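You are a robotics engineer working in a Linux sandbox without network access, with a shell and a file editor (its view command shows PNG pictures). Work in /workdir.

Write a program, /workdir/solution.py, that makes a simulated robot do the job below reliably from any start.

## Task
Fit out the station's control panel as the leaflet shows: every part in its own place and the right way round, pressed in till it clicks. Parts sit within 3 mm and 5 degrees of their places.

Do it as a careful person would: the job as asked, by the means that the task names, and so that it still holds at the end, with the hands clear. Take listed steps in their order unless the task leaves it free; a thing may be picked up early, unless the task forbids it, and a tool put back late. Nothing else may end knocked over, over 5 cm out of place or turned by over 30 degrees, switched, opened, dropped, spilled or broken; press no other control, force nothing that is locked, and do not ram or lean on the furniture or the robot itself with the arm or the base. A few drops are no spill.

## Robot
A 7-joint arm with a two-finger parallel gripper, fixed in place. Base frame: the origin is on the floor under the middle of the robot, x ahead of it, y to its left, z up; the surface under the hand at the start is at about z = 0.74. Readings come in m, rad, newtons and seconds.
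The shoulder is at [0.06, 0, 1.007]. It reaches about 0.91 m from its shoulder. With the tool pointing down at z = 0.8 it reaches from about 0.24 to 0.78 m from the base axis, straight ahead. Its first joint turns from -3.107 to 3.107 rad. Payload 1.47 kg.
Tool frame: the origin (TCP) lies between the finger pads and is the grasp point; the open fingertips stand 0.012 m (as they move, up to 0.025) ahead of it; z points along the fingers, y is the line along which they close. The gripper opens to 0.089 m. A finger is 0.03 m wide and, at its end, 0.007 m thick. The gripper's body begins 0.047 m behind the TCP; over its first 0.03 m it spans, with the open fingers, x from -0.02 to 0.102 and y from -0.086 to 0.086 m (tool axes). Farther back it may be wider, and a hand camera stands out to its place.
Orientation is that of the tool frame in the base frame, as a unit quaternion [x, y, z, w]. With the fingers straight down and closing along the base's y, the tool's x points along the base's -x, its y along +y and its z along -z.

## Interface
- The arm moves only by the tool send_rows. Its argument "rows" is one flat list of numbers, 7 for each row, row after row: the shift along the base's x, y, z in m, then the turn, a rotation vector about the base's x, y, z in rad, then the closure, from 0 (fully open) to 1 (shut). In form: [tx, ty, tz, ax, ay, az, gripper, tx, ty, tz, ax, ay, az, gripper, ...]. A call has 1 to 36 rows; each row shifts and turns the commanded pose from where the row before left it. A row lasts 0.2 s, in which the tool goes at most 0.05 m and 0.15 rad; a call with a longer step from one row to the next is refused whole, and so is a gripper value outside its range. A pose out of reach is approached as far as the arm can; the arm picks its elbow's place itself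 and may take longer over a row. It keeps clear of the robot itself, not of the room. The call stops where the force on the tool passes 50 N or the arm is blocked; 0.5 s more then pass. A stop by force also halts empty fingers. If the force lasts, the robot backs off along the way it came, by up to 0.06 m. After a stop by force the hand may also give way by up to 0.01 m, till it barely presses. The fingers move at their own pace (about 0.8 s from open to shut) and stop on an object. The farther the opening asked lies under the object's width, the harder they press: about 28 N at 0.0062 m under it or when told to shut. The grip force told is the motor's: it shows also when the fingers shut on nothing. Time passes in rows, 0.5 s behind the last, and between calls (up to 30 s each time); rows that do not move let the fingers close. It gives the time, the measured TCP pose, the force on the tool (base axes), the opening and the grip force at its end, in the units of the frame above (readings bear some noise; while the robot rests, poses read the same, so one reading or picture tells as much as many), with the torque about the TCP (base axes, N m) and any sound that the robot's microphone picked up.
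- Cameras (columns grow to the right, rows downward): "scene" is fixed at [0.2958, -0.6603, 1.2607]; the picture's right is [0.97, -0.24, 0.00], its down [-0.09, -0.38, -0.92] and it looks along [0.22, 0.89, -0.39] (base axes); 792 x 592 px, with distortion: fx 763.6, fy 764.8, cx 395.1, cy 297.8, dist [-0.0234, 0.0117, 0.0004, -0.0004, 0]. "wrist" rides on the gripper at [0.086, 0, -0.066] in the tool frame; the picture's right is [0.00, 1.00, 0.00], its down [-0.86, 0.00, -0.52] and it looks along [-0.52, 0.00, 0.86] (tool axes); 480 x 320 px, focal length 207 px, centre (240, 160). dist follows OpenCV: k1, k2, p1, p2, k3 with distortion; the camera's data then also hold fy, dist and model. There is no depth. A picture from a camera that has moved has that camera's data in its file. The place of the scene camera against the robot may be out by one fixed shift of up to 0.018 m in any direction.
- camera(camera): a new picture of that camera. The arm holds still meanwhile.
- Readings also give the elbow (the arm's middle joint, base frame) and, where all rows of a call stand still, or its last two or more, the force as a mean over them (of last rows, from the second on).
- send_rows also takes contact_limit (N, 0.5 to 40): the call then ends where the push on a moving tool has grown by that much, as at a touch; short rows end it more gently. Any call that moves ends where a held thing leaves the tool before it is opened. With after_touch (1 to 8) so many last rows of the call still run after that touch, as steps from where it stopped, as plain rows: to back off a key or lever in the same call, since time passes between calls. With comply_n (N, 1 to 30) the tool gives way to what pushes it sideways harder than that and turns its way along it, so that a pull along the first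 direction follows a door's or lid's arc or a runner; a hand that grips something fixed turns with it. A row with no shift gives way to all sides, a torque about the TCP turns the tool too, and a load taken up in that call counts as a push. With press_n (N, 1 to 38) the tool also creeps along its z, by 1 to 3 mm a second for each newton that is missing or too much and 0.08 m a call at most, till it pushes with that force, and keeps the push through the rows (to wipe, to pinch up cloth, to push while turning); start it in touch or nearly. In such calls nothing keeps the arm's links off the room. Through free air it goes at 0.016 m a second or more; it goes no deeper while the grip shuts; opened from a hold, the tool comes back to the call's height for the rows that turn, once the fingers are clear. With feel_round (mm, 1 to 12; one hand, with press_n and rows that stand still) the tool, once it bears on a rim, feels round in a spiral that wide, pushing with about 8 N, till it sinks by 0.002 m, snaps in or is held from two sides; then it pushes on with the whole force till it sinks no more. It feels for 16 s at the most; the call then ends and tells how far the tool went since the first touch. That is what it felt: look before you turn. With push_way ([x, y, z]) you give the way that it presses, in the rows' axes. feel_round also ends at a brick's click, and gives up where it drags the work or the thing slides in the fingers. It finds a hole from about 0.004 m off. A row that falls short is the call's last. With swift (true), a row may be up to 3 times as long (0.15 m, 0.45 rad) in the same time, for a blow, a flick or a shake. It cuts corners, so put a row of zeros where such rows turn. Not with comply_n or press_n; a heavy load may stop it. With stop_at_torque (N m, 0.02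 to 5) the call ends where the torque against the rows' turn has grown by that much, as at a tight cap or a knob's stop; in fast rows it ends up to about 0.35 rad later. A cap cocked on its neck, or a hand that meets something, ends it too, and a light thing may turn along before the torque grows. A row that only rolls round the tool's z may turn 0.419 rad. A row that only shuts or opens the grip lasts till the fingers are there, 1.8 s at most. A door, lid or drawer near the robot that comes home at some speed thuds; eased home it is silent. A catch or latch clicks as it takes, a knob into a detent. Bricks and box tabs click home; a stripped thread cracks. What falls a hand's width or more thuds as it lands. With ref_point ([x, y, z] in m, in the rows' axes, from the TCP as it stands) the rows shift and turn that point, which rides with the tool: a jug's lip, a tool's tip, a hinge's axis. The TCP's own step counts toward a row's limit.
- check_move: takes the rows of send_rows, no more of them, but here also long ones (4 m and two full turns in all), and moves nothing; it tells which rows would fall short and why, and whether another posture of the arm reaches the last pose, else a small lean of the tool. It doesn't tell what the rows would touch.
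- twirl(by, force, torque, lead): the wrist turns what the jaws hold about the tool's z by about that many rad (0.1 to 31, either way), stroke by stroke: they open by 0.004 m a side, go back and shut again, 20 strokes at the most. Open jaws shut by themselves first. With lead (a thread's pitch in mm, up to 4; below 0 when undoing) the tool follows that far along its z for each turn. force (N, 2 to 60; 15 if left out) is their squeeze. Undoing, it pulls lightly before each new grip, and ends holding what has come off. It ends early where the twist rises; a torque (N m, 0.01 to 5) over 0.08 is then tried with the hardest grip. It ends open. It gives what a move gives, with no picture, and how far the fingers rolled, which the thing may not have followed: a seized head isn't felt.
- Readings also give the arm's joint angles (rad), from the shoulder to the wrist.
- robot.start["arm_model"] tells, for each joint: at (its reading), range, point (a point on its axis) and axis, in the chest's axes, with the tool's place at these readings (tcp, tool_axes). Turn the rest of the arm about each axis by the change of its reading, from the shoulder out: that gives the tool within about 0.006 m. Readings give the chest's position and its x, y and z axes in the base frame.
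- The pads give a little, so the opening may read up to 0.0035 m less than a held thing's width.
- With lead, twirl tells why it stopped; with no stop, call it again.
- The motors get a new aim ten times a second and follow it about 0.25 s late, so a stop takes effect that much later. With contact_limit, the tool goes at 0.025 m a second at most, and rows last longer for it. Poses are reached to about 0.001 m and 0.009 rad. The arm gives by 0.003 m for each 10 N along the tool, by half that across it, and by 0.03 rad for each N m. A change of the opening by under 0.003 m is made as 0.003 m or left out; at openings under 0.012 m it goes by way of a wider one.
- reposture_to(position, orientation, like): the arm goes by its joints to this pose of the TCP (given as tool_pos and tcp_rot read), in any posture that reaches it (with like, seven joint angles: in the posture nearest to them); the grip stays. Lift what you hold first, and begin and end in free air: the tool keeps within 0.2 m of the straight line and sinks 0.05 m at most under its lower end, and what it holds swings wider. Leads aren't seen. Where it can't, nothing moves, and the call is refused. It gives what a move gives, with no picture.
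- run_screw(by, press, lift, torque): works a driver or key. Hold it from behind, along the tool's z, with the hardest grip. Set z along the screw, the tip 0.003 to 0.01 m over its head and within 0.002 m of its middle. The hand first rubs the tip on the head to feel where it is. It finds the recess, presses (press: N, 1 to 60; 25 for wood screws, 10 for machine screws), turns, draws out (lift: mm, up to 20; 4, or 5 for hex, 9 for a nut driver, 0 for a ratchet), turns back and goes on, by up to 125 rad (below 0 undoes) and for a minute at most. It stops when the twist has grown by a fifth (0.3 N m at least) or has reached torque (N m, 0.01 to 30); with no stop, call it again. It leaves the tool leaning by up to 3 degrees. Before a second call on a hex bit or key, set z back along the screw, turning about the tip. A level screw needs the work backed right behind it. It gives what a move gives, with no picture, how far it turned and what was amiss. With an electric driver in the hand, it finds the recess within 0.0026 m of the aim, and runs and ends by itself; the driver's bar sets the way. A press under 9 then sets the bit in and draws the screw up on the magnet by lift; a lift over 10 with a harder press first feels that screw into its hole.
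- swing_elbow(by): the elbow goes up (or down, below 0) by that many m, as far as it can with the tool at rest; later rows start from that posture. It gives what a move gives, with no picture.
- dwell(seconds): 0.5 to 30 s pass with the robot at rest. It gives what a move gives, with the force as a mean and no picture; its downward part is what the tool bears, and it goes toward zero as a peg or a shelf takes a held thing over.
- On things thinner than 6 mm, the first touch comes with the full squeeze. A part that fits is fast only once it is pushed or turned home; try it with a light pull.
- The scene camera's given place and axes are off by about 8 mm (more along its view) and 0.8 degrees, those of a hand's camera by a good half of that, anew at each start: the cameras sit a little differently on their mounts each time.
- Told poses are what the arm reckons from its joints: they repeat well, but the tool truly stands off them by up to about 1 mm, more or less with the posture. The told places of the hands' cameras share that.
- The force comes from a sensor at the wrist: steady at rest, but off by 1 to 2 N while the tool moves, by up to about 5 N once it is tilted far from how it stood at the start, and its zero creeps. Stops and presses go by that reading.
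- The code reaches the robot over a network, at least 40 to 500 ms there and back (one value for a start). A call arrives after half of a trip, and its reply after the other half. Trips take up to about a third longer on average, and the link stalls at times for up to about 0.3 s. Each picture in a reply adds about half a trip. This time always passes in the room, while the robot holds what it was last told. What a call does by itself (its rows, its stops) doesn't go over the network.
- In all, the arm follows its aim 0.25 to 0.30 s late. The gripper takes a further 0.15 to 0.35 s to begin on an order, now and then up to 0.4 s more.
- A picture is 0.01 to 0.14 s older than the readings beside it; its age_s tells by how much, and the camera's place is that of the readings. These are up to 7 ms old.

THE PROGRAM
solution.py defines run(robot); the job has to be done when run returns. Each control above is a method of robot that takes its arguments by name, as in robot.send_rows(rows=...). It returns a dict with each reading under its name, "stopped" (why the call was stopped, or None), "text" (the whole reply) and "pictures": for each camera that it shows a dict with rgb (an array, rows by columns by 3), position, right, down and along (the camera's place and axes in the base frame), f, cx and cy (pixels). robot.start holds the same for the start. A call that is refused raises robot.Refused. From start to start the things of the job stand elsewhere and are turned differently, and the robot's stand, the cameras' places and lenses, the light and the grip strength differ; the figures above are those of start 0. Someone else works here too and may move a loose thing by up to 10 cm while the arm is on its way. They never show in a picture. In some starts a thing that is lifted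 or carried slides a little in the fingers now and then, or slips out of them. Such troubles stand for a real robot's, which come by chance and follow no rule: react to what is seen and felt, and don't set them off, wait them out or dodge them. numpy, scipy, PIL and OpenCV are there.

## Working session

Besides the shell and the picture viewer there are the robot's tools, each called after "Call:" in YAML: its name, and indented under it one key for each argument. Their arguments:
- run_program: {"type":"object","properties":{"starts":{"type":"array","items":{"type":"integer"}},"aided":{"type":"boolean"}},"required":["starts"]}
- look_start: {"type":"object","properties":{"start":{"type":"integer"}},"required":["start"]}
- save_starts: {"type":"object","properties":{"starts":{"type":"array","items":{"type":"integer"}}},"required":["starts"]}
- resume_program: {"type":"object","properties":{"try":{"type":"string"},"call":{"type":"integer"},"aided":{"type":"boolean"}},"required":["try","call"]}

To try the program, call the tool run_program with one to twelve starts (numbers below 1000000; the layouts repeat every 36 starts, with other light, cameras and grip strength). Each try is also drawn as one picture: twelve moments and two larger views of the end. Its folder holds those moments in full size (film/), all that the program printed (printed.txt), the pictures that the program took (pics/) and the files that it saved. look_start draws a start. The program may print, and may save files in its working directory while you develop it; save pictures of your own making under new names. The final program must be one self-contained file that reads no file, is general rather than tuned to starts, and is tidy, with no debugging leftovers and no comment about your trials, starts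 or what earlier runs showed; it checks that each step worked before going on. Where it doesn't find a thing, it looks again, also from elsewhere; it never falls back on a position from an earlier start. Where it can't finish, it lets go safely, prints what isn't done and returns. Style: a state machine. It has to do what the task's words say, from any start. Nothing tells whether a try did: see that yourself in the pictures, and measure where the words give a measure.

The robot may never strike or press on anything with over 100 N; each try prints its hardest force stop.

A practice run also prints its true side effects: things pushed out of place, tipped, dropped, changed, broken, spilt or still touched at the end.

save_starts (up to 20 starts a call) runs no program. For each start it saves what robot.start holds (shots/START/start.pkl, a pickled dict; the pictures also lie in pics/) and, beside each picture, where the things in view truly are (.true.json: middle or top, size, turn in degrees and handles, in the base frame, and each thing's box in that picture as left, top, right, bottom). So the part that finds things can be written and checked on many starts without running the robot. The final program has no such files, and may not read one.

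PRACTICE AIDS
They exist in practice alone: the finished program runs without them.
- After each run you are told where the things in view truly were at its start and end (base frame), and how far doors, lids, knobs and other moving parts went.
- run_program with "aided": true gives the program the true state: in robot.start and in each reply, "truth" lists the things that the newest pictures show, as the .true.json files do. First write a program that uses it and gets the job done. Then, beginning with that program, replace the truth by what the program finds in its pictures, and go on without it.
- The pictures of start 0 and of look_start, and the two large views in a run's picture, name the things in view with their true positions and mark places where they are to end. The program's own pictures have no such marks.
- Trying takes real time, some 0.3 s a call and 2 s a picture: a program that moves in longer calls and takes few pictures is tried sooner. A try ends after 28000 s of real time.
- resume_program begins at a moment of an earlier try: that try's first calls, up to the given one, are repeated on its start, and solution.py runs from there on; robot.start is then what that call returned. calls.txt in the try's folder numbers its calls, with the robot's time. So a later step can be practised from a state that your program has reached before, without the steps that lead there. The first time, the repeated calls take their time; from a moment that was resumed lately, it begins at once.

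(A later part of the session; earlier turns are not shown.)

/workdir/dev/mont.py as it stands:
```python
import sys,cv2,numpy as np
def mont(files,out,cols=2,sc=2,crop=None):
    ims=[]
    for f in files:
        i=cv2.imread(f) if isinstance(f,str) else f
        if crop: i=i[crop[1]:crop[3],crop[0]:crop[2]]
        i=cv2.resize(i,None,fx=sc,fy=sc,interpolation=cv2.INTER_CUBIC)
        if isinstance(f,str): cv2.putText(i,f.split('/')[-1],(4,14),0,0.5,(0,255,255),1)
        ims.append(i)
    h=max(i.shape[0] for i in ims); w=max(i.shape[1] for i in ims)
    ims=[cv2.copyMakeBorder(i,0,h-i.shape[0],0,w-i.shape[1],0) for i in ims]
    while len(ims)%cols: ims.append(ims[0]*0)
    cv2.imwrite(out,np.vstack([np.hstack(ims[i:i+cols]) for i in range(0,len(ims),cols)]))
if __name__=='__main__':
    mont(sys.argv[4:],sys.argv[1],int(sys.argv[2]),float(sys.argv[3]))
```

```bash
cd /workdir && cat dev/build.py dev/wrap.py dev/sum.py dev/dv.py; grep -v "^call\|^ *$" runs/014_start41/out.txt | cut -c1-170 | tail -50
```

```text
"""build.py dev [stop] | resume RUN CALL [STATE] [stop] | final"""
import sys,glob,re,pickle,base64
src=''.join(open(f).read() for f in sorted(glob.glob('/workdir/src/*.py')))
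def records(run):
    f=open(f"/workdir/runs/{run}/log.pkl",'rb')
    while True:
        try: yield pickle.load(f)
        except Exception: return
if __name__=='__main__':
    mode=sys.argv[1]
    if mode=='final':
        src=re.sub(r'(?m)^ *(note|mark)\(.*\n','',src).replace(' as trouble:',':')
    else:
        first,res,stop=0,None,0
        if mode=='resume':
            R=list(records(sys.argv[2])); first=int(sys.argv[3])
            st=[r for r in R if r[0]=='state' and r[1]==first and (len(sys.argv)<5 or sys.argv[4] in('-',r[2]))][0]
            res=base64.b64encode(pickle.dumps(dict(st[3],state=st[2],start=R[0][2]))).decode()
            if len(sys.argv)>5: stop=int(sys.argv[5])
        elif len(sys.argv)>2: stop=int(sys.argv[2])
        src+=f'\n_FIRST={first}; _STOP={stop}; _RESUME={res!r}\n'+open('/workdir/dev/wrap.py').read()
    compile(src,'s','exec'); open('/workdir/solution.py','w').write(src)


# ================= development harness
import pickle as _pk, time as _tm, traceback as _tb, base64 as _b64
_out=open('out.txt','w'); _log=open('log.pkl','wb'); _N=[_FIRST]; _T0=_tm.time(); _CLK=[0]
def _f(x):
    if isinstance(x,(float,np.floating)): return f'{x:.4g}' if abs(x)<0.1 else f'{x:.2f}'
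    if isinstance(x,(tuple,list,np.ndarray)): return '['+' '.join(_f(y) if not isinstance(y,(float,np.floating)) else f'{round(float(y),3):g}' for y in x)+']'
    return str(x)
def note(*a): print('   ',*map(_f,a),file=_out,flush=True)
def _snap(job):
    s=job.scene; P=s.parts
    return dict(parts=[{k:v for k,v in vars(p).items() if k not in('shape','host','solid','seat','depth','name','colour')} for p in P],
        scene={k:getattr(s,k) for k in('panel','leaflet','holder','bench','gain','shunned')},mount=job.hand.mount.copy(),closure=job.hand.closure,aim=job.hand.aim,
        job={k:v for k,v in vars(job).items() if k not in('hand','arm','scene','planner','views','move')},
        move=job.move and (P.index(job.move.part),tuple(job.move.grasp),job.move.place),reply={k:v for k,v in job.hand.reply.items() if k not in('pictures','truth')})
def _restore(job,d):
    for p,v in zip(job.scene.parts,d['parts']): vars(p).update(v)
    vars(job.scene).update(d['scene']); job.hand.mount[:]=d['mount']; job.hand.closure=d['closure']; vars(job).update(d['job']); job.hand.reply=d['reply']; job.hand.aim=d['aim']
    if d['move']: job.move=Move(job.scene.parts[d['move'][0]],Grasp(*d['move'][1]),d['move'][2])
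def mark(job,state):
    print(f'#{_N[0]} {state.__name__} t={_CLK[0]:.0f} real={_tm.time()-_T0:.0f}',file=_out,flush=True)
    _pk.dump(('state',_N[0],state.__name__,_snap(job)),_log); _log.flush()
    if _STOP and state.__name__=='choose' and sum(p.fitted for p in job.scene.parts)>=_STOP: raise SystemExit
class _Rob:
    def __init__(s,r): s.r=r; s.start=r.start; s.Refused=r.Refused; s.job=None
    def __getattr__(s,name):
        def f(**k):
            _N[0]+=1; r=getattr(s.r,name)(**k); _CLK[0]=r.get('clock',_CLK[0])
            if name=='camera':
                _pk.dump(('pic',_N[0],r['pictures'],_snap(s.job)),_log); _log.flush()
            else: _pk.dump(('call',_N[0],name,k,{a:b for a,b in r.items() if a not in('pictures','truth')}),_log)
            if r.get('heard') and r['heard']!='snap': note('SOUND',r['heard'])
            return r
        return f
def run(robot):
    rob=_Rob(robot); snap=_RESUME and _pk.loads(_b64.b64decode(_RESUME))
    if snap: rob.start=snap['start']
    _pk.dump(('start',0,{k:v for k,v in rob.start.items() if k!='pictures'}),_log)
    job=rob.job=Job(rob); state='find_panel'
    if snap: _restore(job,snap); state=snap['state']
    try: job.run(getattr(job,state))
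    except SystemExit: pass
    except Exception: print(_tb.format_exc(),file=_out,flush=True); raise
    finally: _log.flush()
"""one token per state, with faults spelled out"""
import sys,glob,re
for run in sys.argv[1:]:
  for f in sorted(glob.glob(f'/workdir/runs/{run}*/out.txt')):
    L=open(f).read().split('\n'); out=[]; cur=None
    for l in L:
        m=re.match(r'#(\d+) (\w+)',l)
        if m:
            n,s=m.groups(); call=n
            t={'choose':'','inspect':'i','take':'t','set_down':'s','align':'a','plug':'p','release':'R'}.get(s,f' <{s}{n}>'); out.append(t)
        elif l.startswith('    move '):
            nm=l[9:].split(' [')[0].replace('terminal block of the ','t.').replace(' module','').replace(' fuse carrier','').replace(' ','')[:7]
            if nm!=cur: out.insert(len(out)-1,f' |{nm}#{call}:'); cur=nm
        elif 'FAULT' in l: out.append('!'+l.split('(',1)[1][1:34]+'!')
        elif l.startswith('    feel'): out.append('f')
        elif l.startswith('    missing'): out.append('{miss '+l[12:][-22:]+'}')
        elif 'SOUND' in l: out.append('{'+l[10:]+'}')
        elif 'Traceback' in l or 'Error' in l: out.append(l)
    print(f.split('/')[-2],''.join(out),[l for l in L if l.startswith('#')][-1],'\n')
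import sys,pickle,json,time,glob,os
sys.path.insert(0,'/workdir/dev')
from mont import mont
def note(*a): print(*[np.round(x,3).tolist() if isinstance(x,(float,np.ndarray,np.floating,tuple)) else x for x in a])
for _f in sorted(glob.glob('/workdir/src/*.py')): exec(compile(open(_f).read(),_f,'exec'))
np.set_printoptions(suppress=True,precision=4,linewidth=170)
def mkview(r,mount,cam='wrist'):
    st=r.get('state',r); p=r['pictures'][cam]
    if cam=='scene':
        p=dict(p); K=np.array([[p['f'],0,p['cx']],[0,p['fy'],p['cy']],[0,0,1]]); K2=K.copy(); K2[1,1]=p['f']
        p['rgb']=cv2.undistort(p['rgb'],K,np.array(p['dist']),None,K2)
    return View(p,pose(Rotation.from_quat(st['tcp_rot']).as_matrix(),st['tool_pos']),st['gripper_width'],mount)
def draw(v,items,sc=3,crop=None,found=False,gamma=0.75,blockers=()):
    im=cv2.resize((255*(np.clip(v.raw,0,255)/255)**gamma).astype(np.uint8)[...,::-1],None,fx=sc,fy=sc,interpolation=cv2.INTER_CUBIC); im=np.ascontiguousarray(im); P=[]
    for sh,T in items:
        o=Outline(v,sh,T,blockers)
        if not len(o.points): continue
        px=v.project(carry(T,o.points))[0]; P.append(px)
        o.search(T,2); e=o.errors(T)[0]
        for q,ee,tr in zip(px,e,o.trust):
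            cv2.circle(im,tuple(int(round(a)) for a in (q+.5)*sc-.5),1 if sc>2 else 0,(0,255,0) if abs(ee)<0.7 and tr>0.1 else (255,0,255),-1)
    if crop and P:
        c=(np.vstack(P).min(0)+np.vstack(P).max(0))/2*sc; im=cv2.getRectSubPix(im,(crop,crop),(float(round(c[0]))+.5,float(round(c[1]))+.5))
    return im
def fit_dims(groups,shape,iters=(3,2,2,1.5,1.5),free_mount=None,on_bench=True):
    """groups: list of [views,T]; frees all box faces; returns lo,hi offsets"""
    B=len(shape.lo); N=6*B+6*len(groups)+6
    tot=np.zeros(6*B)
    for reach in iters:
        H=np.zeros((N,N)); g=np.zeros(N)
        for gi,(views,T) in enumerate(groups):
            for v in views:
                o=Outline(v,shape,T,(),on_bench)
                if len(o.points)<5: continue
                o.search(T,reach); e,w_,gr=o.errors(T); w=o.trust*robust(e,1.2*reach)
                J=np.zeros((len(e),N)); gl=gr@T[:3,:3]; side=shape.edge_side[o.index]; ow=shape.edge_owner[o.index]
                for k in range(3):
                    m=np.flatnonzero(side[:,k]!=0); J[m,ow[m]*6+k+3*(side[m,k]>0)]=gl[m,k]
                J[:,6*B+6*gi:6*B+6*gi+6]=np.c_[gr,np.cross(w_-T[:3,3],gr)]
                if free_mount is not None:
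                    lo=carry(inverse(v.camera),w_); lg=gr@v.camera[:3,:3]; J[:,-6:]=np.c_[-lg,-np.cross(lo,lg)]
                H+=J.T@(J*w[:,None]); g+=J.T@(w*e)
        info=np.diag(H)[:6*B].copy()
        pr=np.r_[np.full(6*B,1/0.002**2),np.full(N-6*B,1/0.05**2)]
        if free_mount is not None:
            for gi in range(len(groups)): pr[6*B+6*gi+2:6*B+6*gi+5]=1e14
        g[:6*B]+=pr[:6*B]*tot
        s=-np.linalg.solve(H+np.diag(pr),g); tot+=s[:6*B]; d=s[:6*B].reshape(B,2,3)
        thin=(shape.hi-shape.lo)<0.2*MM; d[:,0][thin]=d[:,1][thin]
        shape.lo+=d[:,0]; shape.hi+=d[:,1]
        sd=shape.edge_side; shape.edge_point+=np.where(sd<0,d[shape.edge_owner,0],0)+np.where(sd>0,d[shape.edge_owner,1],0)
        for gi,gp in enumerate(groups): gp[1]=nudged(gp[1],s[6*B+6*gi:6*B+6*gi+6],gp[1][:3,3])
        if free_mount is not None: free_mount[:]=free_mount@pose(turn(s[-3:]),s[-6:-3])
    sg=(1/np.sqrt(info+1)).reshape(B,2,3)
    for b in range(B):
        print(b,COLOUR_NAMES[shape.colour[b]],' | '.join(' '.join(f'{a[b,k]*1000:7.2f}'+('?' if sg[b,j,k]>0.0004 else ' ') for j,a in enumerate((shape.lo,shape.hi))) for k in range(3)))
from build import records
_W=open('/workdir/dev/wrap.py').read(); exec(_W[_W.index('def _restore'):_W.index('def mark')])
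def mark(*a): pass
_RC={}
def recs(run):
    if run not in _RC: _RC[run]=list(records(run))
    return _RC[run]
class FakeRobot:
    class Refused(Exception): pass
    def __init__(s,st): s.start=st
def at(run,n,kind='pic'):
    """job and view at picture n (or job at state n)"""
    R=recs(run); job=Job(FakeRobot(R[0][2])); r=[r for r in R if r[0]==kind and r[1]==n][-1]; _restore(job,r[3])
    if run[:3]<='011': job.hand.mount[:],job.scene.panel=recal(run)
    if kind!='pic': return job
    v=View(r[2]['wrist'],job.hand.tool,job.hand.opening,job.hand.mount); job.scene.prepare(v); return job,v
def tool_of(r): return pose(Rotation.from_quat(r['tcp_rot']).as_matrix(),r['tool_pos'])
_CAL={}
def recal(run):
    if run not in _CAL:
        R=recs(run); s=[r for r in R if r[0]=='state' and r[2]=='choose'][0][3]; m=NOMINAL_MOUNT@s['mount']
        V=[View(r[2]['wrist'],tool_of(r[3]['reply']),0.0888,m) for r in R if r[0]=='pic' and 3<r[1]<28]
        _CAL[run]=m,fit_mount(V,panel_shape(),s['scene']['panel'],m,(3,2,2,1.5,1.5))[0]
    return _CAL[run]
    locate relay 3 [0.462 0.076 0.751] [1 0 0] 2.50 0.87
    locate relay 4 [0.748 0.288 0.751] [1 0 0] 2.64 0.90
    locate terminal block of the power module [0.248 0.419 0.748] [1 0 0] 2.81 0.86
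    locate terminal block of the input module [0.274 0.388 0.747] [1 0 0] 2.77 0.84
    locate terminal block of the output module [0.613 0.259 0.748] [1 0 0] 2.80 0.86
    locate terminal block of the analogue module [0.496 0.241 0.748] [1 0 0] 2.87 0.89
    holder [0.351 0.28 0.74] 0.66 [2.645 0.003] [2.14 0.001]
    locate yellow fuse carrier [0.685 0.368 0.747] [1 0 0] 2.57 0.87
    locate white fuse carrier [0.49 0.655 0.748] [1 0 0] 2.51 0.31
#28 choose t=44 real=86
#28 inspect t=44 real=88
    move power module [1 0 0] [1 0 0] 2.60
    travel 1 [0.001 0.006] [0.99 1.23 0.92 0.96 -0.26 1.16 -1.45]
    refit power module [0.001 0.02] [1 0 0] 2.89 0.95
#30 take t=62 real=96
    down [0.238 -0.31 -0.274] 0.004324
    width 0.0619 0.062 21.90
    FAULT Fault('stopped in row 6: the held thing left the tool; the commanded pose is now the measured one')
#33 recover t=70 real=100
#35 search t=73 real=101
    travel 1 [0.001 0.003] [1.12 0.35 0.48 1.95 -0.36 0.4 0.25]
    travel 1 [0.001 0.005] [0.72 0.74 0.89 1.52 -0.15 0.86 -1.01]
    travel 1 [0.001 0.004] [1.66 0.56 0.17 1.49 -0.66 0.97 1.46]
    refit output module [0.001 0.009] [1 0 0] 2.70 0.92
    locate power module [0.036 0.684 0.761] [1 0 0] 2.79 0.96
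#41 choose t=84 real=110
#41 inspect t=84 real=112
    move power module [1 0 0] [1 0 0] 2.60
    travel 1 [0.001 0.003] [1.4 1.19 0.59 0.66 -0.55 1.4 -1.18]
    refit power module [0.001 0.013] [1 0 0] 2.50 0.89
#43 take t=93 real=116
    down [-0.387 0.017 -0.12] 0.002527
    width 0.0619 0.062 22.00
#46 set_down t=100 real=119
    travel 3 [0.001 0.007] [1.37 0.96 0.48 1.07 -0.42 1.2 0.24]
Traceback (most recent call last):
  File "solution.py", line 1777, in run
    try: job.run(getattr(job,state))
         ~~~~~~~^^^^^^^^^^^^^^^^^^^^
  File "solution.py", line 1406, in run
    state = state()
  File "solution.py", line 1580, in set_down
    if self.check_grip(self.look()) and not self.planner.works(part, self.move.grasp, place):
       ~~~~~~~~~~~~~~~^^^^^^^^^^^^^
  File "solution.py", line 1450, in check_grip
    held = find_slide(view, self.move.part.shape, self.held)
  File "solution.py", line 708, in find_slide
    note('grip', moved, 1000 * (carry(S, shape.middle) - carry(T, shape.middle)) @ axes, np.degrees(turn_of(S[:3, :3] @ T[:3, :3].T) @ closing), [round(f[1], 2) for f in 
                                                                                                                                                                          
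TypeError: can't multiply sequence by non-int of type 'numpy.bool'
```

```bash
cd /workdir && python -m pyflakes --version 2>&1 | head -1; python dev/build.py dev 1 && cat src/c_vision.py
```

```text
python3.13: No module named pyflakes
# ---------------------------------------------------------------- pictures and edge fitting

def opponent(rgb):
    """Brightness, red against green, and green against blue."""
    return rgb @ np.array([[1 / 3, 1, 0], [1 / 3, -1, 1], [1 / 3, 0, -1]], np.float32)


BIN_LOW, BIN_SIZE, BIN_COUNT = np.array([0, -150, -141]), np.array([6, 3, 3]), np.array([48, 120, 115])


def colour_table():
    """The log likelihood of every binned colour for each material, under any shade and glare."""
    shades = {1.25: 0.4, 1.1: 1.5, 0.95: 2, 0.8: 1.2, 0.65: 0.8, 0.5: 0.6, 0.35: 0.25}
    glares = {0: 1, 35: 0.5, 60: 0.2, 90: 0.08, 125: 0.04, 160: 0.02}
    table = []
    for name, rgb in zip(COLOUR_NAMES, PALETTE):
        if name == 'bench':
            looks = [(rgb.mean() * k + (rgb - rgb.mean()) * k ** 0.4, w) for k, w in shades.items()]
        else:
            looks = [(np.hypot(rgb * k, g), w * u) for k, w in shades.items() for g, u in glares.items()]
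        means, weights = opponent(np.array([a for a, _ in looks])), np.array([w for _, w in looks])
        tint = 3 + 0.05 * np.linalg.norm(means[:, 1:], axis=1)
        bells = []
        for k, spread in enumerate((8 + 0.04 * means[:, 0], tint, tint)):
            z = (BIN_LOW[k] + BIN_SIZE[k] * np.arange(BIN_COUNT[k]) - means[:, k, None]) / spread[:, None]
            bells.append((1 + z ** 2 / 6) ** -3.5 / (2.6 * spread[:, None]))
        density = (bells[0].T * weights / weights.sum()) @ (bells[1][:, :, None] * bells[2][:, None]).reshape(len(looks), -1)
        table.append(np.log(density.ravel() + 1e-8).astype(np.float32))
    return np.array(table)


COLOUR_TABLE = colour_table()
BEST_COLOUR = COLOUR_TABLE.max(0)
PROOF = 3.0


class View:
    """A wrist picture.  mount is the camera's pose in the tool frame, shared by all views."""

    def __init__(self, picture, tool, opening, mount):
        self.f, self.centre = picture['f'], np.array([picture['cx'], picture['cy']]) - 0.5
        self.raw = np.asarray(picture['rgb'], np.float32)
        self.image = self.raw
        self.height, self.width = self.raw.shape[:2]
        self.tool, self.opening, self.mount = tool, opening, mount
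        self.hand = (Shape(grown(finger_boxes(opening), 1), 50), tool)
        self.pixels = np.indices((self.width, self.height)).T
        self.code = self.blind = self.bare = self.ground = self.top = None

    @property
    def camera(self):
        return self.tool @ self.mount

    def balance(self, gain):
        """Scale the channels so that the bench has its usual colour, and bin the colours."""
        self.image = self.raw * np.float32(gain)
        bins = np.clip(np.rint((opponent(self.image) - BIN_LOW) / BIN_SIZE), 0, BIN_COUNT - 1).astype(int)
        self.code = np.ravel_multi_index(bins.transpose(2, 0, 1), BIN_COUNT)

    def silhouettes(self, shape, T):
        """Outline, colour and top height of each box of a shape, the lowest first."""
        corners = carry(T, shape.corners[shape.bulky])
        pixels, depth = self.project(corners)
        tops = corners[..., 2].max(1)
        for i in np.argsort(tops):
            if depth[i].min() > 0.005:
                yield cv2.convexHull(np.rint(pixels[i]).astype(np.int32)), int(shape.colour[shape.bulky[i]]), tops[i]

    def expect(self, things):
        """Note what each pixel would show if there were only these things (shape, pose)."""
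        self.ground, self.top = self.bare.copy(), np.zeros(self.bare.shape, np.float32)
        for shape, T in sorted(things, key=lambda thing: carry(thing[1], thing[0].corners)[..., 2].max()):
            for outline, colour, top in self.silhouettes(shape, T):
                cv2.fillConvexPoly(self.ground, outline, colour)
                cv2.fillConvexPoly(self.top, outline, float(top))

    def evidence(self, points, colours):
        """How much better these colours at these points explain the picture than what is expected there.

        Also tells which of the points the picture can say anything about.
        """
        pixels, depth = self.project(points)
        u = np.clip(np.rint(pixels[..., 0]), 0, self.width - 1).astype(int)
        v = np.clip(np.rint(pixels[..., 1]), 0, self.height - 1).astype(int)
        code, seen = self.code[v, u], self.shows(pixels, 0) & (depth > 0.02) & ~self.blind[v, u]
        likely = COLOUR_TABLE[colours, code]
        proof = np.minimum(likely - COLOUR_TABLE[self.ground[v, u], code], PROOF)
        proof = np.maximum(np.minimum(proof, PROOF - 0.7 * (BEST_COLOUR[code] - likely - 1)), -PROOF)
        seen &= (points[..., 2] > self.top[v, u]) | (proof > 1)
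        return proof * seen, seen

    def project(self, points):
        """Pixels and depths of points in the base frame."""
        local = carry(inverse(self.camera), points)
        depth = np.maximum(local[..., 2], 1e-3)
        return local[..., :2] / depth[..., None] * self.f + self.centre, local[..., 2]

    def rays(self, pixels):
        flat = (np.asarray(pixels, float) - self.centre) / self.f
        return np.concatenate([flat, np.ones_like(flat[..., :1])], -1) @ self.camera[:3, :3].T

    def onto(self, pixels, z):
        """Where the pixels' rays meet the level plane at height z."""
        rays, eye = self.rays(pixels), self.camera[:3, 3]
        return eye + rays * (z - eye[2]) / np.minimum(rays[..., 2:], -1e-3)

    def shows(self, pixels, border=2):
        return np.all((pixels >= border) & (pixels < np.array([self.width, self.height]) - 1 - border), -1)

    def hidden(self, points, blockers):
        """Which points lie behind the fingers or one of the blockers (shape, pose)."""
        eye = self.camera[:3, 3]
        out = np.zeros(len(points), bool)
        rays = unit(points - eye)
        for shape, T in [self.hand] + list(blockers):
            offset = carry(T, shape.middle) - eye
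            reach = max(offset @ offset - shape.size @ shape.size / 4, 0)
            near = np.flatnonzero(rays @ offset >= np.sqrt(reach)) if reach else np.arange(len(points))
            if len(near):
                back = inverse(T)
                out[near] |= shape.cast(carry(back, eye), (points[near] - eye) @ T[:3, :3])[0] < 0.995
        return out


def sample(image, pixels):
    """Bilinear values of an image at an array of pixels with two leading dimensions."""
    pixels = np.asarray(pixels, np.float32)
    return cv2.remap(image, pixels, None, cv2.INTER_LINEAR, borderMode=cv2.BORDER_REPLICATE)


class Outline:
    """The edges of a shape that a view should show, and the colour step expected across each."""

    def __init__(self, view, shape, T, blockers=(), on_bench=True):
        eye = carry(inverse(T), view.camera[:3, 3])
        rays = shape.edge_point - eye
        pixels, depth = view.project(carry(T, shape.edge_point))
        facing = (rays * shape.edge_side < 0).any(1)
        index = np.flatnonzero(view.shows(pixels, 4) & (depth > 0.02) & facing)
        rays, depth = rays[index], depth[index]
        across = unit(np.cross(np.eye(3)[shape.edge_axis[index]], rays))
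        offset = across * (0.8 * depth / view.f)[:, None]
        hits = [shape.cast(eye, rays + s * offset) for s in (-1, 1)]
        own = [(box_ == shape.edge_owner[index]) & (np.abs(t - 1) * depth < 4 * MM) for t, box_, _ in hits]
        covered = [(t - 1) * depth < -4 * MM for t, _, _ in hits]
        colours = [np.where(np.isfinite(t), shape.colour[box_], 0) for t, box_, _ in hits]
        backdrop = ~np.isfinite(hits[0][0]) | ~np.isfinite(hits[1][0])
        alike = (colours[0] == colours[1]) & (hits[0][2] == hits[1][2])
        keep = (own[0] | own[1]) & ~covered[0] & ~covered[1] & ~alike
        for s in (-2.5, 2.5):
            keep[keep] &= ~view.hidden(carry(T, (eye + rays + s * offset)[keep]), blockers)
        step = (PALETTE[colours[1]] - PALETTE[colours[0]])[keep]
        signed = np.linalg.norm(step, axis=1) > 55
        if not on_bench:
            signed &= ~backdrop[keep]
        self.view, self.index = view, index[keep]
        self.points, self.across = shape.edge_point[self.index], across[keep]
        self.along = np.eye(3)[shape.edge_axis[self.index]]
        self.step, self.signed = unit(step), signed
        self.weight = np.where((colours[0] == colours[1])[keep], 0.4, 1.0)

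    def search(self, T, reach):
        """Look across each edge for the picture's own edge, up to reach pixels away."""
        view, world = self.view, carry(T, self.points)
        pixels = view.project(world)[0]
        tangent = unit(view.project(world + self.along @ T[:3, :3].T * MM)[0] - pixels)
        normal = tangent[:, ::-1] * (1, -1)
        outward = view.project(world + self.across @ T[:3, :3].T * MM)[0] - pixels
        normal *= np.sign(np.sum(normal * outward, 1))[:, None]
        s = np.arange(-np.ceil(reach) - 1.5, np.ceil(reach) + 1.6, 0.5)
        line = pixels[:, None] + normal[:, None] * s[:, None]
        profile = sum(sample(view.image, line + k * tangent[:, None]) for k in (-1, 0, 1)) / 3
        slope = profile[:, 3:] - profile[:, :-3]
        s = s[3:] - 0.75
        size = np.linalg.norm(slope, axis=2)
        power = np.where(self.signed[:, None], np.einsum('nsc,nc->ns', slope, self.step), size)
        mid = power[:, 1:-1]
        peak = (mid >= power[:, :-2]) & (mid > power[:, 2:]) & (mid > 0)
        merit = np.sqrt(np.maximum(mid, 0)) * peak * np.exp(-0.5 * (s[1:-1] / (0.7 * reach)) ** 2)
        best, rows = merit.argmax(1) + 1, np.arange(len(pixels))
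        a, b, c = (power[rows, best + k] for k in (-1, 0, 1))
        shift = s[best] + 0.5 * np.clip(0.5 * (a - c) / np.minimum(a - 2 * b + c, -1e-6), -0.5, 0.5)
        self.normal, self.found = normal, pixels + normal * shift[:, None]
        self.trust = np.clip((b - 4) / 16, 0, 1) * (merit.max(1) > 0) * self.weight

    def errors(self, T):
        """Pixel errors, the points in the base frame, and each error's gradient by its point."""
        view, world = self.view, carry(T, self.points)
        pixels, depth = view.project(world)
        flat = (pixels - view.centre) / view.f
        local = np.c_[self.normal, -np.sum(self.normal * flat, 1)] * (view.f / depth)[:, None]
        return np.sum((pixels - self.found) * self.normal, 1), world, local @ view.camera[:3, :3].T


def robust(errors, scale):
    return np.maximum(1 - (errors / scale) ** 2, 0) ** 2


def nudged(T, step, pivot):
    R = turn(step[3:])
    return pose(R @ T[:3, :3], R @ (T[:3, 3] - pivot) + pivot + step[:3])


def fit_edges(views, shape, T, slack, reaches=(5, 3, 2, 1.5), blockers=(), on_bench=True, axes=None):
    """Refine a pose.  slack: how far it may move (3 shifts, 3 turns) along axes (the base's).

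    Returns the pose and the share of the expected edges that the pictures bear out.
    """
    basis = np.kron(np.eye(2), np.eye(3) if axes is None else axes)
    prior = basis @ np.diag(1 / np.square(slack)) @ basis.T
    moved, share = np.zeros(6), 0.0
    for reach in reaches:
        outlines = [o for o in (Outline(v, shape, T, blockers, on_bench) for v in views) if len(o.points) > 5]
        if not outlines:
            return T, 0.0
        for outline in outlines:
            outline.search(T, reach)
        trust = np.concatenate([o.trust for o in outlines])
        for _ in range(3):
            errors, world, gradient = (np.concatenate(a) for a in zip(*(o.errors(T) for o in outlines)))
            pivot = carry(T, shape.middle)
            J = np.c_[gradient, np.cross(world - pivot, gradient)]
            w = trust * robust(errors, 1.2 * reach)
            step = -np.linalg.solve(J.T @ (J * w[:, None]) + prior, J.T @ (w * errors) + prior @ moved)
            T, moved = nudged(T, step, pivot), moved + step
        share = np.sum(trust * robust(errors, 2.0)) / sum(o.weight.sum() for o in outlines)
    return T, float(share)


def fit_mount(views, shape, T, mount, reaches):
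    """Refine a level thing's pose together with the camera's mount, which is changed in place.

    The thing's height is left alone until the search has narrowed.
    """
    share = 0.0
    for reach in reaches:
        slack = [0.05, 0.05, 0.01 if reach < 3 else 1e-7, 1e-7, 1e-7, 0.2] + [0.01] * 3 + [0.02] * 3
        prior = np.diag(1 / np.square(slack))
        outlines = [o for o in (Outline(v, shape, T) for v in views) if len(o.points) > 5]
        for outline in outlines:
            outline.search(T, reach)
        for _ in range(3):
            H, g, good = prior.copy(), np.zeros(12), 0.0
            for outline in outlines:
                errors, world, gradient = outline.errors(T)
                camera = outline.view.camera
                local, local_gradient = carry(inverse(camera), world), gradient @ camera[:3, :3]
                J = np.c_[gradient, np.cross(world - T[:3, 3], gradient),
                          -local_gradient, -np.cross(local, local_gradient)]
                w = outline.trust * robust(errors, 1.2 * reach)
                H += J.T @ (J * w[:, None])
                g += J.T @ (w * errors)
                good += np.sum(outline.trust * robust(errors, 2.0))
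            step = -np.linalg.solve(H, g)
            T = nudged(T, step[:6], T[:3, 3])
            mount[:] = mount @ pose(turn(step[9:]), step[6:9])
        share = good / max(sum(o.weight.sum() for o in outlines), 1)
    return T, float(share)
```

Call:
run_program:
  starts: [40]

```text
start 40: the program ran to its end; ended at 129 s after 55 calls; force stops 0; side effects: none; picture: runs/015_start40/film.png
truly, at the start (base frame, m): power module middle [0.21, 0.382, 0.761], turned -137.0 degrees; processor module middle [0.082, 0.643, 0.761], turned 45.0 degrees; input module middle [0.513, 0.552, 0.754], turned 53.0 degrees; output module middle [0.138, 0.495, 0.754], turned -153.0 degrees; analogue module middle [0.299, 0.284, 0.754], turned -130.0 degrees; end module middle [0.232, 0.635, 0.752], turned -36.0 degrees; orange terminal block middle [0.587, 0.262, 0.748], turned -40.0 degrees; green terminal block middle [0.77, 0.251, 0.748], turned -42.0 degrees; red terminal block middle [0.435, 0.164, 0.748], turned -157.0 degrees; blue terminal block middle [0.647, 0.121, 0.748], turned 127.0 degrees; memory card middle [0.385, 0.244, 0.76], turned -45.0 degrees; plug-in relay middle [0.551, 0.141, 0.751], turned 42.0 degrees; plug-in relay middle [0.731, 0.282, 0.751], turned -155.0 degrees; plug-in relay middle [0.471, 0.223, 0.751], turned -155.0 degrees; plug-in relay middle [0.647, 0.196, 0.751], turned 46.0 degrees; purple fuse carrier middle [0.348, 0.327, 0.747], turned 36.0 degrees
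truly, at the end (base frame, m): power module middle [0.399, 0.516, 0.797], turned -45.0 degrees; processor module middle [0.082, 0.643, 0.761], turned 45.0 degrees; input module middle [0.513, 0.552, 0.754], turned 53.0 degrees; output module middle [0.138, 0.495, 0.754], turned -153.0 degrees; analogue module middle [0.299, 0.284, 0.754], turned -130.0 degrees; end module middle [0.232, 0.635, 0.752], turned -36.0 degrees; orange terminal block middle [0.587, 0.262, 0.748], turned -40.0 degrees; green terminal block middle [0.77, 0.251, 0.748], turned -42.0 degrees; red terminal block middle [0.435, 0.164, 0.748], turned -157.0 degrees; blue terminal block middle [0.647, 0.121, 0.748], turned 127.0 degrees; memory card middle [0.385, 0.244, 0.76], turned -45.0 degrees; plug-in relay middle [0.551, 0.141, 0.751], turned 42.0 degrees; plug-in relay middle [0.731, 0.282, 0.751], turned -155.0 degrees; plug-in relay middle [0.471, 0.223, 0.751], turned -155.0 degrees; plug-in relay middle [0.647, 0.196, 0.751], turned 46.0 degrees; purple fuse carrier middle [0.348, 0.327, 0.747], turned 36.0 degrees
```

```bash
cd /workdir && python dev/build.py dev
```

```text
(no output)
```

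Call:
run_program:
  starts: [40,41,43,44,46,47,49,50]

```text
start 40: the program ran to its end; ended at 1315 s after 582 calls; force stops 0; side effects: none; picture: runs/016_start40/film.png
truly, at the start (base frame, m): power module middle [0.21, 0.382, 0.761], turned -137.0 degrees; processor module middle [0.082, 0.643, 0.761], turned 45.0 degrees; input module middle [0.513, 0.552, 0.754], turned 53.0 degrees; output module middle [0.138, 0.495, 0.754], turned -153.0 degrees; analogue module middle [0.299, 0.284, 0.754], turned -130.0 degrees; end module middle [0.232, 0.635, 0.752], turned -36.0 degrees; orange terminal block middle [0.587, 0.262, 0.748], turned -40.0 degrees; green terminal block middle [0.77, 0.251, 0.748], turned -42.0 degrees; red terminal block middle [0.435, 0.164, 0.748], turned -157.0 degrees; blue terminal block middle [0.647, 0.121, 0.748], turned 127.0 degrees; memory card middle [0.385, 0.244, 0.76], turned -45.0 degrees; plug-in relay middle [0.551, 0.141, 0.751], turned 42.0 degrees; plug-in relay middle [0.731, 0.282, 0.751], turned -155.0 degrees; plug-in relay middle [0.471, 0.223, 0.751], turned -155.0 degrees; plug-in relay middle [0.647, 0.196, 0.751], turned 46.0 degrees; purple fuse carrier middle [0.348, 0.327, 0.747], turned 36.0 degrees
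truly, at the end (base frame, m): power module middle [0.399, 0.516, 0.797], turned -45.0 degrees; processor module middle [0.43, 0.485, 0.799], turned -45.0 degrees; input module middle [0.456, 0.459, 0.797], turned -45.0 degrees; output module middle [0.477, 0.437, 0.797], turned -45.0 degrees; analogue module middle [0.498, 0.416, 0.797], turned -45.0 degrees; end module middle [0.518, 0.396, 0.784], turned -45.0 degrees; orange terminal block middle [0.402, 0.519, 0.834], turned -45.0 degrees; green terminal block middle [0.459, 0.462, 0.834], turned -45.0 degrees; red terminal block middle [0.48, 0.441, 0.834], turned -45.0 degrees; blue terminal block middle [0.502, 0.419, 0.834], turned -45.0 degrees; memory card middle [0.433, 0.489, 0.837], turned -45.0 degrees; plug-in relay middle [0.361, 0.415, 0.792], turned -45.0 degrees; plug-in relay middle [0.302, 0.474, 0.792], turned -45.0 degrees; plug-in relay middle [0.332, 0.445, 0.792], turned -45.0 degrees; plug-in relay middle [0.391, 0.385, 0.792], turned -45.0 degrees; purple fuse carrier middle [0.428, 0.348, 0.781], turned -45.0 degrees
The panel is fitted out.

start 41: the program ran to its end; ended at 1546 s after 706 calls; force stops 0; side effects: none; picture: runs/016_start41/film.png
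truly, at the start (base frame, m): power module middle [0.042, 0.713, 0.761], turned -100.0 degrees; processor module middle [0.056, 0.551, 0.761], turned 57.0 degrees; input module middle [0.214, 0.727, 0.754], turned 168.0 degrees; output module middle [0.105, 0.628, 0.754], turned 149.0 degrees; analogue module middle [0.271, 0.64, 0.754], turned -107.0 degrees; end module middle [0.158, 0.526, 0.752], turned -152.0 degrees; orange terminal block middle [0.242, 0.428, 0.748], turned -57.0 degrees; green terminal block middle [0.282, 0.38, 0.748], turned 134.0 degrees; red terminal block middle [0.608, 0.247, 0.748], turned 69.0 degrees; blue terminal block middle [0.491, 0.23, 0.748], turned 66.0 degrees; memory card middle [0.35, 0.279, 0.76], turned -45.0 degrees; plug-in relay middle [0.744, 0.309, 0.751], turned 100.0 degrees; plug-in relay middle [0.575, 0.174, 0.751], turned -146.0 degrees; plug-in relay middle [0.46, 0.098, 0.751], turned 95.0 degrees; plug-in relay middle [0.716, 0.099, 0.751], turned -118.0 degrees; purple fuse carrier middle [0.716, 0.432, 0.747], turned -92.0 degrees
truly, at the end (base frame, m): power module middle [0.363, 0.551, 0.797], turned -45.0 degrees; processor module middle [0.395, 0.52, 0.799], turned -45.0 degrees; input module middle [0.421, 0.494, 0.797], turned -45.0 degrees; output module middle [0.442, 0.473, 0.797], turned -45.0 degrees; analogue module middle [0.463, 0.452, 0.797], turned -45.0 degrees; end module middle [0.483, 0.432, 0.784], turned -45.0 degrees; orange terminal block middle [0.367, 0.555, 0.834], turned -45.0 degrees; green terminal block middle [0.424, 0.497, 0.834], turned -45.0 degrees; red terminal block middle [0.445, 0.476, 0.834], turned -45.0 degrees; blue terminal block middle [0.466, 0.455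, 0.834], turned -45.0 degrees; memory card middle [0.398, 0.524, 0.837], turned -45.0 degrees; plug-in relay middle [0.356, 0.42, 0.792], turned -45.0 degrees; plug-in relay middle [0.296, 0.48, 0.792], turned -45.0 degrees; plug-in relay middle [0.326, 0.45, 0.792], turned -45.0 degrees; plug-in relay middle [0.267, 0.51, 0.792], turned -45.0 degrees; purple fuse carrier middle [0.392, 0.384, 0.781], turned -45.0 degrees
The panel is fitted out.

start 43: the program ran to its end; ended at 1604 s after 693 calls; force stops 0; side effects: none; picture: runs/016_start43/film.png
truly, at the start (base frame, m): power module middle [0.188, 0.68, 0.761], turned -101.0 degrees; processor module middle [0.197, 0.409, 0.761], turned 122.0 degrees; input module middle [0.299, 0.723, 0.754], turned 20.0 degrees; output module middle [0.298, 0.515, 0.754], turned -42.0 degrees; analogue module middle [0.272, 0.337, 0.754], turned 176.0 degrees; end module middle [0.226, 0.494, 0.752], turned 55.0 degrees; orange terminal block middle [0.378, 0.263, 0.748], turned -56.0 degrees; green terminal block middle [0.473, 0.123, 0.748], turned -57.0 degrees; red terminal block middle [0.608, 0.008, 0.748], turned 65.0 degrees; blue terminal block middle [0.701, 0.179, 0.748], turned -9.0 degrees; memory card middle [0.421, 0.209, 0.76], turned -45.0 degrees; plug-in relay middle [0.727, 0.282, 0.751], turned -51.0 degrees; plug-in relay middle [0.577, 0.135, 0.751], turned -89.0 degrees; plug-in relay middle [0.356, 0.186, 0.751], turned 118.0 degrees; plug-in relay middle [0.684, 0.045, 0.751], turned 15.0 degrees; purple fuse carrier middle [0.748, 0.014, 0.747], turned -16.0 degrees
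truly, at the end (base frame, m): power module middle [0.434, 0.481, 0.797], turned -45.0 degrees; processor module middle [0.465, 0.45, 0.799], turned -45.0 degrees; input module middle [0.491, 0.423, 0.797], turned -45.0 degrees; output module middle [0.513, 0.402, 0.797], turned -45.0 degrees; analogue module middle [0.534, 0.381, 0.797], turned -45.0 degrees; end module middle [0.554, 0.361, 0.784], turned -45.0 degrees; orange terminal block middle [0.438, 0.484, 0.834], turned -45.0 degrees; green terminal block middle [0.495, 0.427, 0.834], turned -46.0 degrees; red terminal block middle [0.516, 0.406, 0.834], turned -45.0 degrees; blue terminal block middle [0.537, 0.384, 0.834], turned -45.0 degrees; memory card middle [0.469, 0.453, 0.837], turned -45.0 degrees; plug-in relay middle [0.337, 0.439, 0.792], turned -45.0 degrees; plug-in relay middle [0.426, 0.35, 0.792], turned -45.0 degrees; plug-in relay middle [0.397, 0.379, 0.792], turned -45.0 degrees; plug-in relay middle [0.367, 0.409, 0.792], turned -45.0 degrees; purple fuse carrier middle [0.463, 0.313, 0.781], turned -45.0 degrees
The panel is fitted out.

start 44: the program ran to its end; ended at 1860 s after 762 calls; force stops 0; side effects: plc cpu on the floor; picture: runs/016_start44/film.png
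truly, at the start (base frame, m): power module middle [0.166, 0.604, 0.761], turned -81.0 degrees; processor module middle [0.387, 0.734, 0.761], turned -146.0 degrees; input module middle [0.252, 0.659, 0.754], turned 138.0 degrees; output module middle [0.363, 0.319, 0.754], turned -94.0 degrees; analogue module middle [0.245, 0.546, 0.754], turned 40.0 degrees; end module middle [0.194, 0.472, 0.752], turned 1.0 degrees; orange terminal block middle [0.488, 0.229, 0.748], turned 52.0 degrees; green terminal block middle [0.79, 0.312, 0.748], turned 79.0 degrees; red terminal block middle [0.582, 0.206, 0.748], turned 124.0 degrees; blue terminal block middle [0.541, 0.141, 0.748], turned 140.0 degrees; memory card middle [0.421, 0.279, 0.76], turned -45.0 degrees; plug-in relay middle [0.318, 0.404, 0.751], turned 123.0 degrees; plug-in relay middle [0.658, 0.273, 0.751], turned 50.0 degrees; plug-in relay middle [0.656, 0.358, 0.751], turned -80.0 degrees; plug-in relay middle [0.588, 0.316, 0.751], turned 136.0 degrees; purple fuse carrier middle [0.716, 0.222, 0.747], turned 42.0 degrees
truly, at the end (base frame, m): power module middle [0.434, 0.551, 0.797], turned -45.0 degrees; processor module middle [-0.439, 0.315, 0.021], turned 62.0 degrees; input module middle [0.491, 0.494, 0.797], turned -45.0 degrees; output module middle [0.513, 0.473, 0.797], turned -45.0 degrees; analogue module middle [0.534, 0.452, 0.797], turned -45.0 degrees; end module middle [0.553, 0.433, 0.784], turned -45.0 degrees; orange terminal block middle [0.438, 0.555, 0.834], turned -45.0 degrees; green terminal block middle [0.495, 0.497, 0.834], turned -45.0 degrees; red terminal block middle [0.516, 0.476, 0.834], turned -45.0 degrees; blue terminal block middle [0.537, 0.455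, 0.834], turned -45.0 degrees; memory card middle [0.421, 0.279, 0.76], turned -45.0 degrees; plug-in relay middle [0.337, 0.51, 0.792], turned -45.0 degrees; plug-in relay middle [0.366, 0.48, 0.793], turned -45.0 degrees; plug-in relay middle [0.397, 0.45, 0.792], turned -45.0 degrees; plug-in relay middle [0.426, 0.42, 0.792], turned -45.0 degrees; purple fuse carrier middle [0.463, 0.384, 0.781], turned -44.0 degrees
Not fitted: processor module, memory card

start 46: the program ran to its end; ended at 1545 s after 644 calls; force stops 0; side effects: none; picture: runs/016_start46/film.png
truly, at the start (base frame, m): power module middle [0.328, -0.143, 0.761], turned -5.0 degrees; processor module middle [0.447, 0.153, 0.761], turned -119.0 degrees; input module middle [0.675, 0.134, 0.754], turned 88.0 degrees; output module middle [0.467, 0.258, 0.754], turned -63.0 degrees; analogue module middle [0.462, 0.033, 0.754], turned 10.0 degrees; end module middle [0.342, 0.084, 0.752], turned 21.0 degrees; orange terminal block middle [0.364, -0.02, 0.748], turned -136.0 degrees; green terminal block middle [0.338, -0.537, 0.748], turned 145.0 degrees; red terminal block middle [0.357, -0.658, 0.748], turned 158.0 degrees; blue terminal block middle [0.309, -0.415, 0.748], turned -5.0 degrees; memory card middle [0.345, -0.25, 0.76], turned -90.0 degrees; plug-in relay middle [0.462, -0.445, 0.751], turned -52.0 degrees; plug-in relay middle [0.355, -0.315, 0.751], turned 7.0 degrees; plug-in relay middle [0.498, -0.378, 0.751], turned -108.0 degrees; plug-in relay middle [0.615, -0.378, 0.751], turned 80.0 degrees; purple fuse carrier middle [0.294, -0.279, 0.747], turned 84.0 degrees
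truly, at the end (base frame, m): power module middle [0.547, -0.067, 0.797], turned -90.0 degrees; processor module middle [0.547, -0.111, 0.799], turned -90.0 degrees; input module middle [0.547, -0.148, 0.797], turned -90.0 degrees; output module middle [0.547, -0.178, 0.797], turned -90.0 degrees; analogue module middle [0.547, -0.208, 0.797], turned -90.0 degrees; end module middle [0.547, -0.236, 0.784], turned -90.0 degrees; orange terminal block middle [0.551, -0.067, 0.834], turned -90.0 degrees; green terminal block middle [0.551, -0.148, 0.834], turned -90.0 degrees; red terminal block middle [0.552, -0.178, 0.834], turned -90.0 degrees; blue terminal block middle [0.552, -0.208, 0.834], turned -90.0 degrees; memory card middle [0.552, -0.111, 0.837], turned -90.0 degrees; plug-in relay middle [0.449, -0.07, 0.792], turned -90.0 degrees; plug-in relay middle [0.449, -0.112, 0.793], turned -90.0 degrees; plug-in relay middle [0.449, -0.154, 0.792], turned -90.0 degrees; plug-in relay middle [0.449, -0.028, 0.792], turned -90.0 degrees; purple fuse carrier middle [0.449, -0.206, 0.781], turned -90.0 degrees
The panel is fitted out.

start 47: the program ran to its end; ended at 1531 s after 626 calls; force stops 0; side effects: none; picture: runs/016_start47/film.png
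truly, at the start (base frame, m): power module middle [0.272, 0.529, 0.761], turned -65.0 degrees; processor module middle [0.178, 0.631, 0.761], turned -100.0 degrees; input module middle [0.187, 0.452, 0.754], turned 104.0 degrees; output module middle [0.256, 0.29, 0.754], turned -175.0 degrees; analogue module middle [0.333, 0.233, 0.754], turned -91.0 degrees; end module middle [0.114, 0.396, 0.752], turned -93.0 degrees; orange terminal block middle [0.633, 0.076, 0.748], turned -159.0 degrees; green terminal block middle [0.699, 0.213, 0.748], turned -95.0 degrees; red terminal block middle [0.726, 0.084, 0.748], turned -76.0 degrees; blue terminal block middle [0.853, -0.013, 0.748], turned 41.0 degrees; memory card middle [0.456, 0.102, 0.76], turned -45.0 degrees; plug-in relay middle [0.432, 0.175, 0.751], turned 160.0 degrees; plug-in relay middle [0.593, 0.032, 0.751], turned -148.0 degrees; plug-in relay middle [0.468, 0.005, 0.751], turned -168.0 degrees; plug-in relay middle [0.512, 0.058, 0.751], turned 48.0 degrees; purple fuse carrier middle [0.844, 0.124, 0.747], turned -76.0 degrees
truly, at the end (base frame, m): power module middle [0.469, 0.374, 0.797], turned -45.0 degrees; processor module middle [0.501, 0.344, 0.799], turned -45.0 degrees; input module middle [0.527, 0.317, 0.797], turned -45.0 degrees; output module middle [0.548, 0.296, 0.797], turned -45.0 degrees; analogue module middle [0.569, 0.275, 0.797], turned -45.0 degrees; end module middle [0.589, 0.255, 0.784], turned -45.0 degrees; orange terminal block middle [0.473, 0.378, 0.834], turned -45.0 degrees; green terminal block middle [0.53, 0.321, 0.834], turned -45.0 degrees; red terminal block middle [0.551, 0.299, 0.834], turned -45.0 degrees; blue terminal block middle [0.572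, 0.278, 0.834], turned -45.0 degrees; memory card middle [0.504, 0.347, 0.837], turned -45.0 degrees; plug-in relay middle [0.373, 0.333, 0.792], turned -45.0 degrees; plug-in relay middle [0.462, 0.244, 0.792], turned -45.0 degrees; plug-in relay middle [0.402, 0.303, 0.792], turned -45.0 degrees; plug-in relay middle [0.432, 0.273, 0.792], turned -45.0 degrees; purple fuse carrier middle [0.498, 0.207, 0.781], turned -45.0 degrees
The panel is fitted out.

start 49: the program ran to its end; ended at 1449 s after 611 calls; force stops 0; side effects: none; picture: runs/016_start49/film.png
truly, at the start (base frame, m): power module middle [0.406, 0.571, 0.761], turned 148.0 degrees; processor module middle [0.202, 0.321, 0.761], turned -50.0 degrees; input module middle [0.073, 0.483, 0.754], turned -23.0 degrees; output module middle [0.163, 0.431, 0.754], turned 69.0 degrees; analogue module middle [0.532, 0.45, 0.754], turned -47.0 degrees; end module middle [0.117, 0.612, 0.752], turned -41.0 degrees; orange terminal block middle [0.619, 0.347, 0.748], turned -146.0 degrees; green terminal block middle [0.375, 0.216, 0.748], turned -158.0 degrees; red terminal block middle [0.573, 0.128, 0.748], turned -143.0 degrees; blue terminal block middle [0.626, -0.088, 0.748], turned -161.0 degrees; memory card middle [0.421, 0.138, 0.76], turned -45.0 degrees; plug-in relay middle [0.31, 0.251, 0.751], turned -64.0 degrees; plug-in relay middle [0.712, 0.059, 0.751], turned -35.0 degrees; plug-in relay middle [0.554, 0.046, 0.751], turned 75.0 degrees; plug-in relay middle [0.749, -0.007, 0.751], turned 63.0 degrees; purple fuse carrier middle [0.626, 0.151, 0.747], turned 157.0 degrees
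truly, at the end (base frame, m): power module middle [0.434, 0.41, 0.797], turned -45.0 degrees; processor module middle [0.465, 0.379, 0.799], turned -45.0 degrees; input module middle [0.491, 0.353, 0.797], turned -45.0 degrees; output module middle [0.513, 0.331, 0.797], turned -45.0 degrees; analogue module middle [0.534, 0.31, 0.797], turned -45.0 degrees; end module middle [0.554, 0.29, 0.784], turned -45.0 degrees; orange terminal block middle [0.437, 0.413, 0.834], turned -45.0 degrees; green terminal block middle [0.495, 0.356, 0.834], turned -45.0 degrees; red terminal block middle [0.516, 0.335, 0.834], turned -45.0 degrees; blue terminal block middle [0.537, 0.314, 0.834], turned -45.0 degrees; memory card middle [0.469, 0.383, 0.837], turned -45.0 degrees; plug-in relay middle [0.337, 0.368, 0.792], turned -45.0 degrees; plug-in relay middle [0.426, 0.279, 0.792], turned -45.0 degrees; plug-in relay middle [0.367, 0.338, 0.792], turned -45.0 degrees; plug-in relay middle [0.397, 0.309, 0.792], turned -45.0 degrees; purple fuse carrier middle [0.463, 0.242, 0.781], turned -45.0 degrees
The panel is fitted out.

start 50: the program ran to its end; ended at 1724 s after 691 calls; force stops 0; side effects: none; picture: runs/016_start50/film.png
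truly, at the start (base frame, m): power module middle [0.217, 0.584, 0.761], turned -83.0 degrees; processor module middle [0.168, 0.449, 0.761], turned -135.0 degrees; input module middle [0.323, 0.665, 0.754], turned 164.0 degrees; output module middle [0.412, 0.58, 0.754], turned 122.0 degrees; analogue module middle [0.333, 0.26, 0.754], turned 165.0 degrees; end module middle [0.276, 0.434, 0.752], turned 135.0 degrees; orange terminal block middle [0.687, 0.387, 0.748], turned 132.0 degrees; green terminal block middle [0.588, 0.158, 0.748], turned 2.0 degrees; red terminal block middle [0.665, 0.125, 0.748], turned 88.0 degrees; blue terminal block middle [0.768, 0.16, 0.748], turned 85.0 degrees; memory card middle [0.456, 0.173, 0.76], turned -45.0 degrees; plug-in relay middle [0.694, -0.101, 0.751], turned -155.0 degrees; plug-in relay middle [0.806, 0.078, 0.751], turned -142.0 degrees; plug-in relay middle [0.637, 0.246, 0.751], turned -130.0 degrees; plug-in relay middle [0.499, 0.142, 0.751], turned -118.0 degrees; purple fuse carrier middle [0.674, 0.026, 0.747], turned -130.0 degrees
truly, at the end (base frame, m): power module middle [0.469, 0.445, 0.797], turned -45.0 degrees; processor module middle [0.501, 0.415, 0.799], turned -45.0 degrees; input module middle [0.527, 0.388, 0.797], turned -45.0 degrees; output module middle [0.548, 0.367, 0.797], turned -45.0 degrees; analogue module middle [0.569, 0.346, 0.797], turned -45.0 degrees; end module middle [0.589, 0.326, 0.784], turned -45.0 degrees; orange terminal block middle [0.473, 0.449, 0.834], turned -45.0 degrees; green terminal block middle [0.53, 0.391, 0.834], turned -45.0 degrees; red terminal block middle [0.551, 0.37, 0.834], turned -45.0 degrees; blue terminal block middle [0.573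, 0.349, 0.834], turned -45.0 degrees; memory card middle [0.504, 0.419, 0.837], turned -45.0 degrees; plug-in relay middle [0.402, 0.374, 0.792], turned -45.0 degrees; plug-in relay middle [0.462, 0.314, 0.792], turned -45.0 degrees; plug-in relay middle [0.373, 0.404, 0.792], turned -45.0 degrees; plug-in relay middle [0.432, 0.344, 0.792], turned -45.0 degrees; purple fuse carrier middle [0.499, 0.278, 0.781], turned -45.0 degrees
The panel is fitted out.
```

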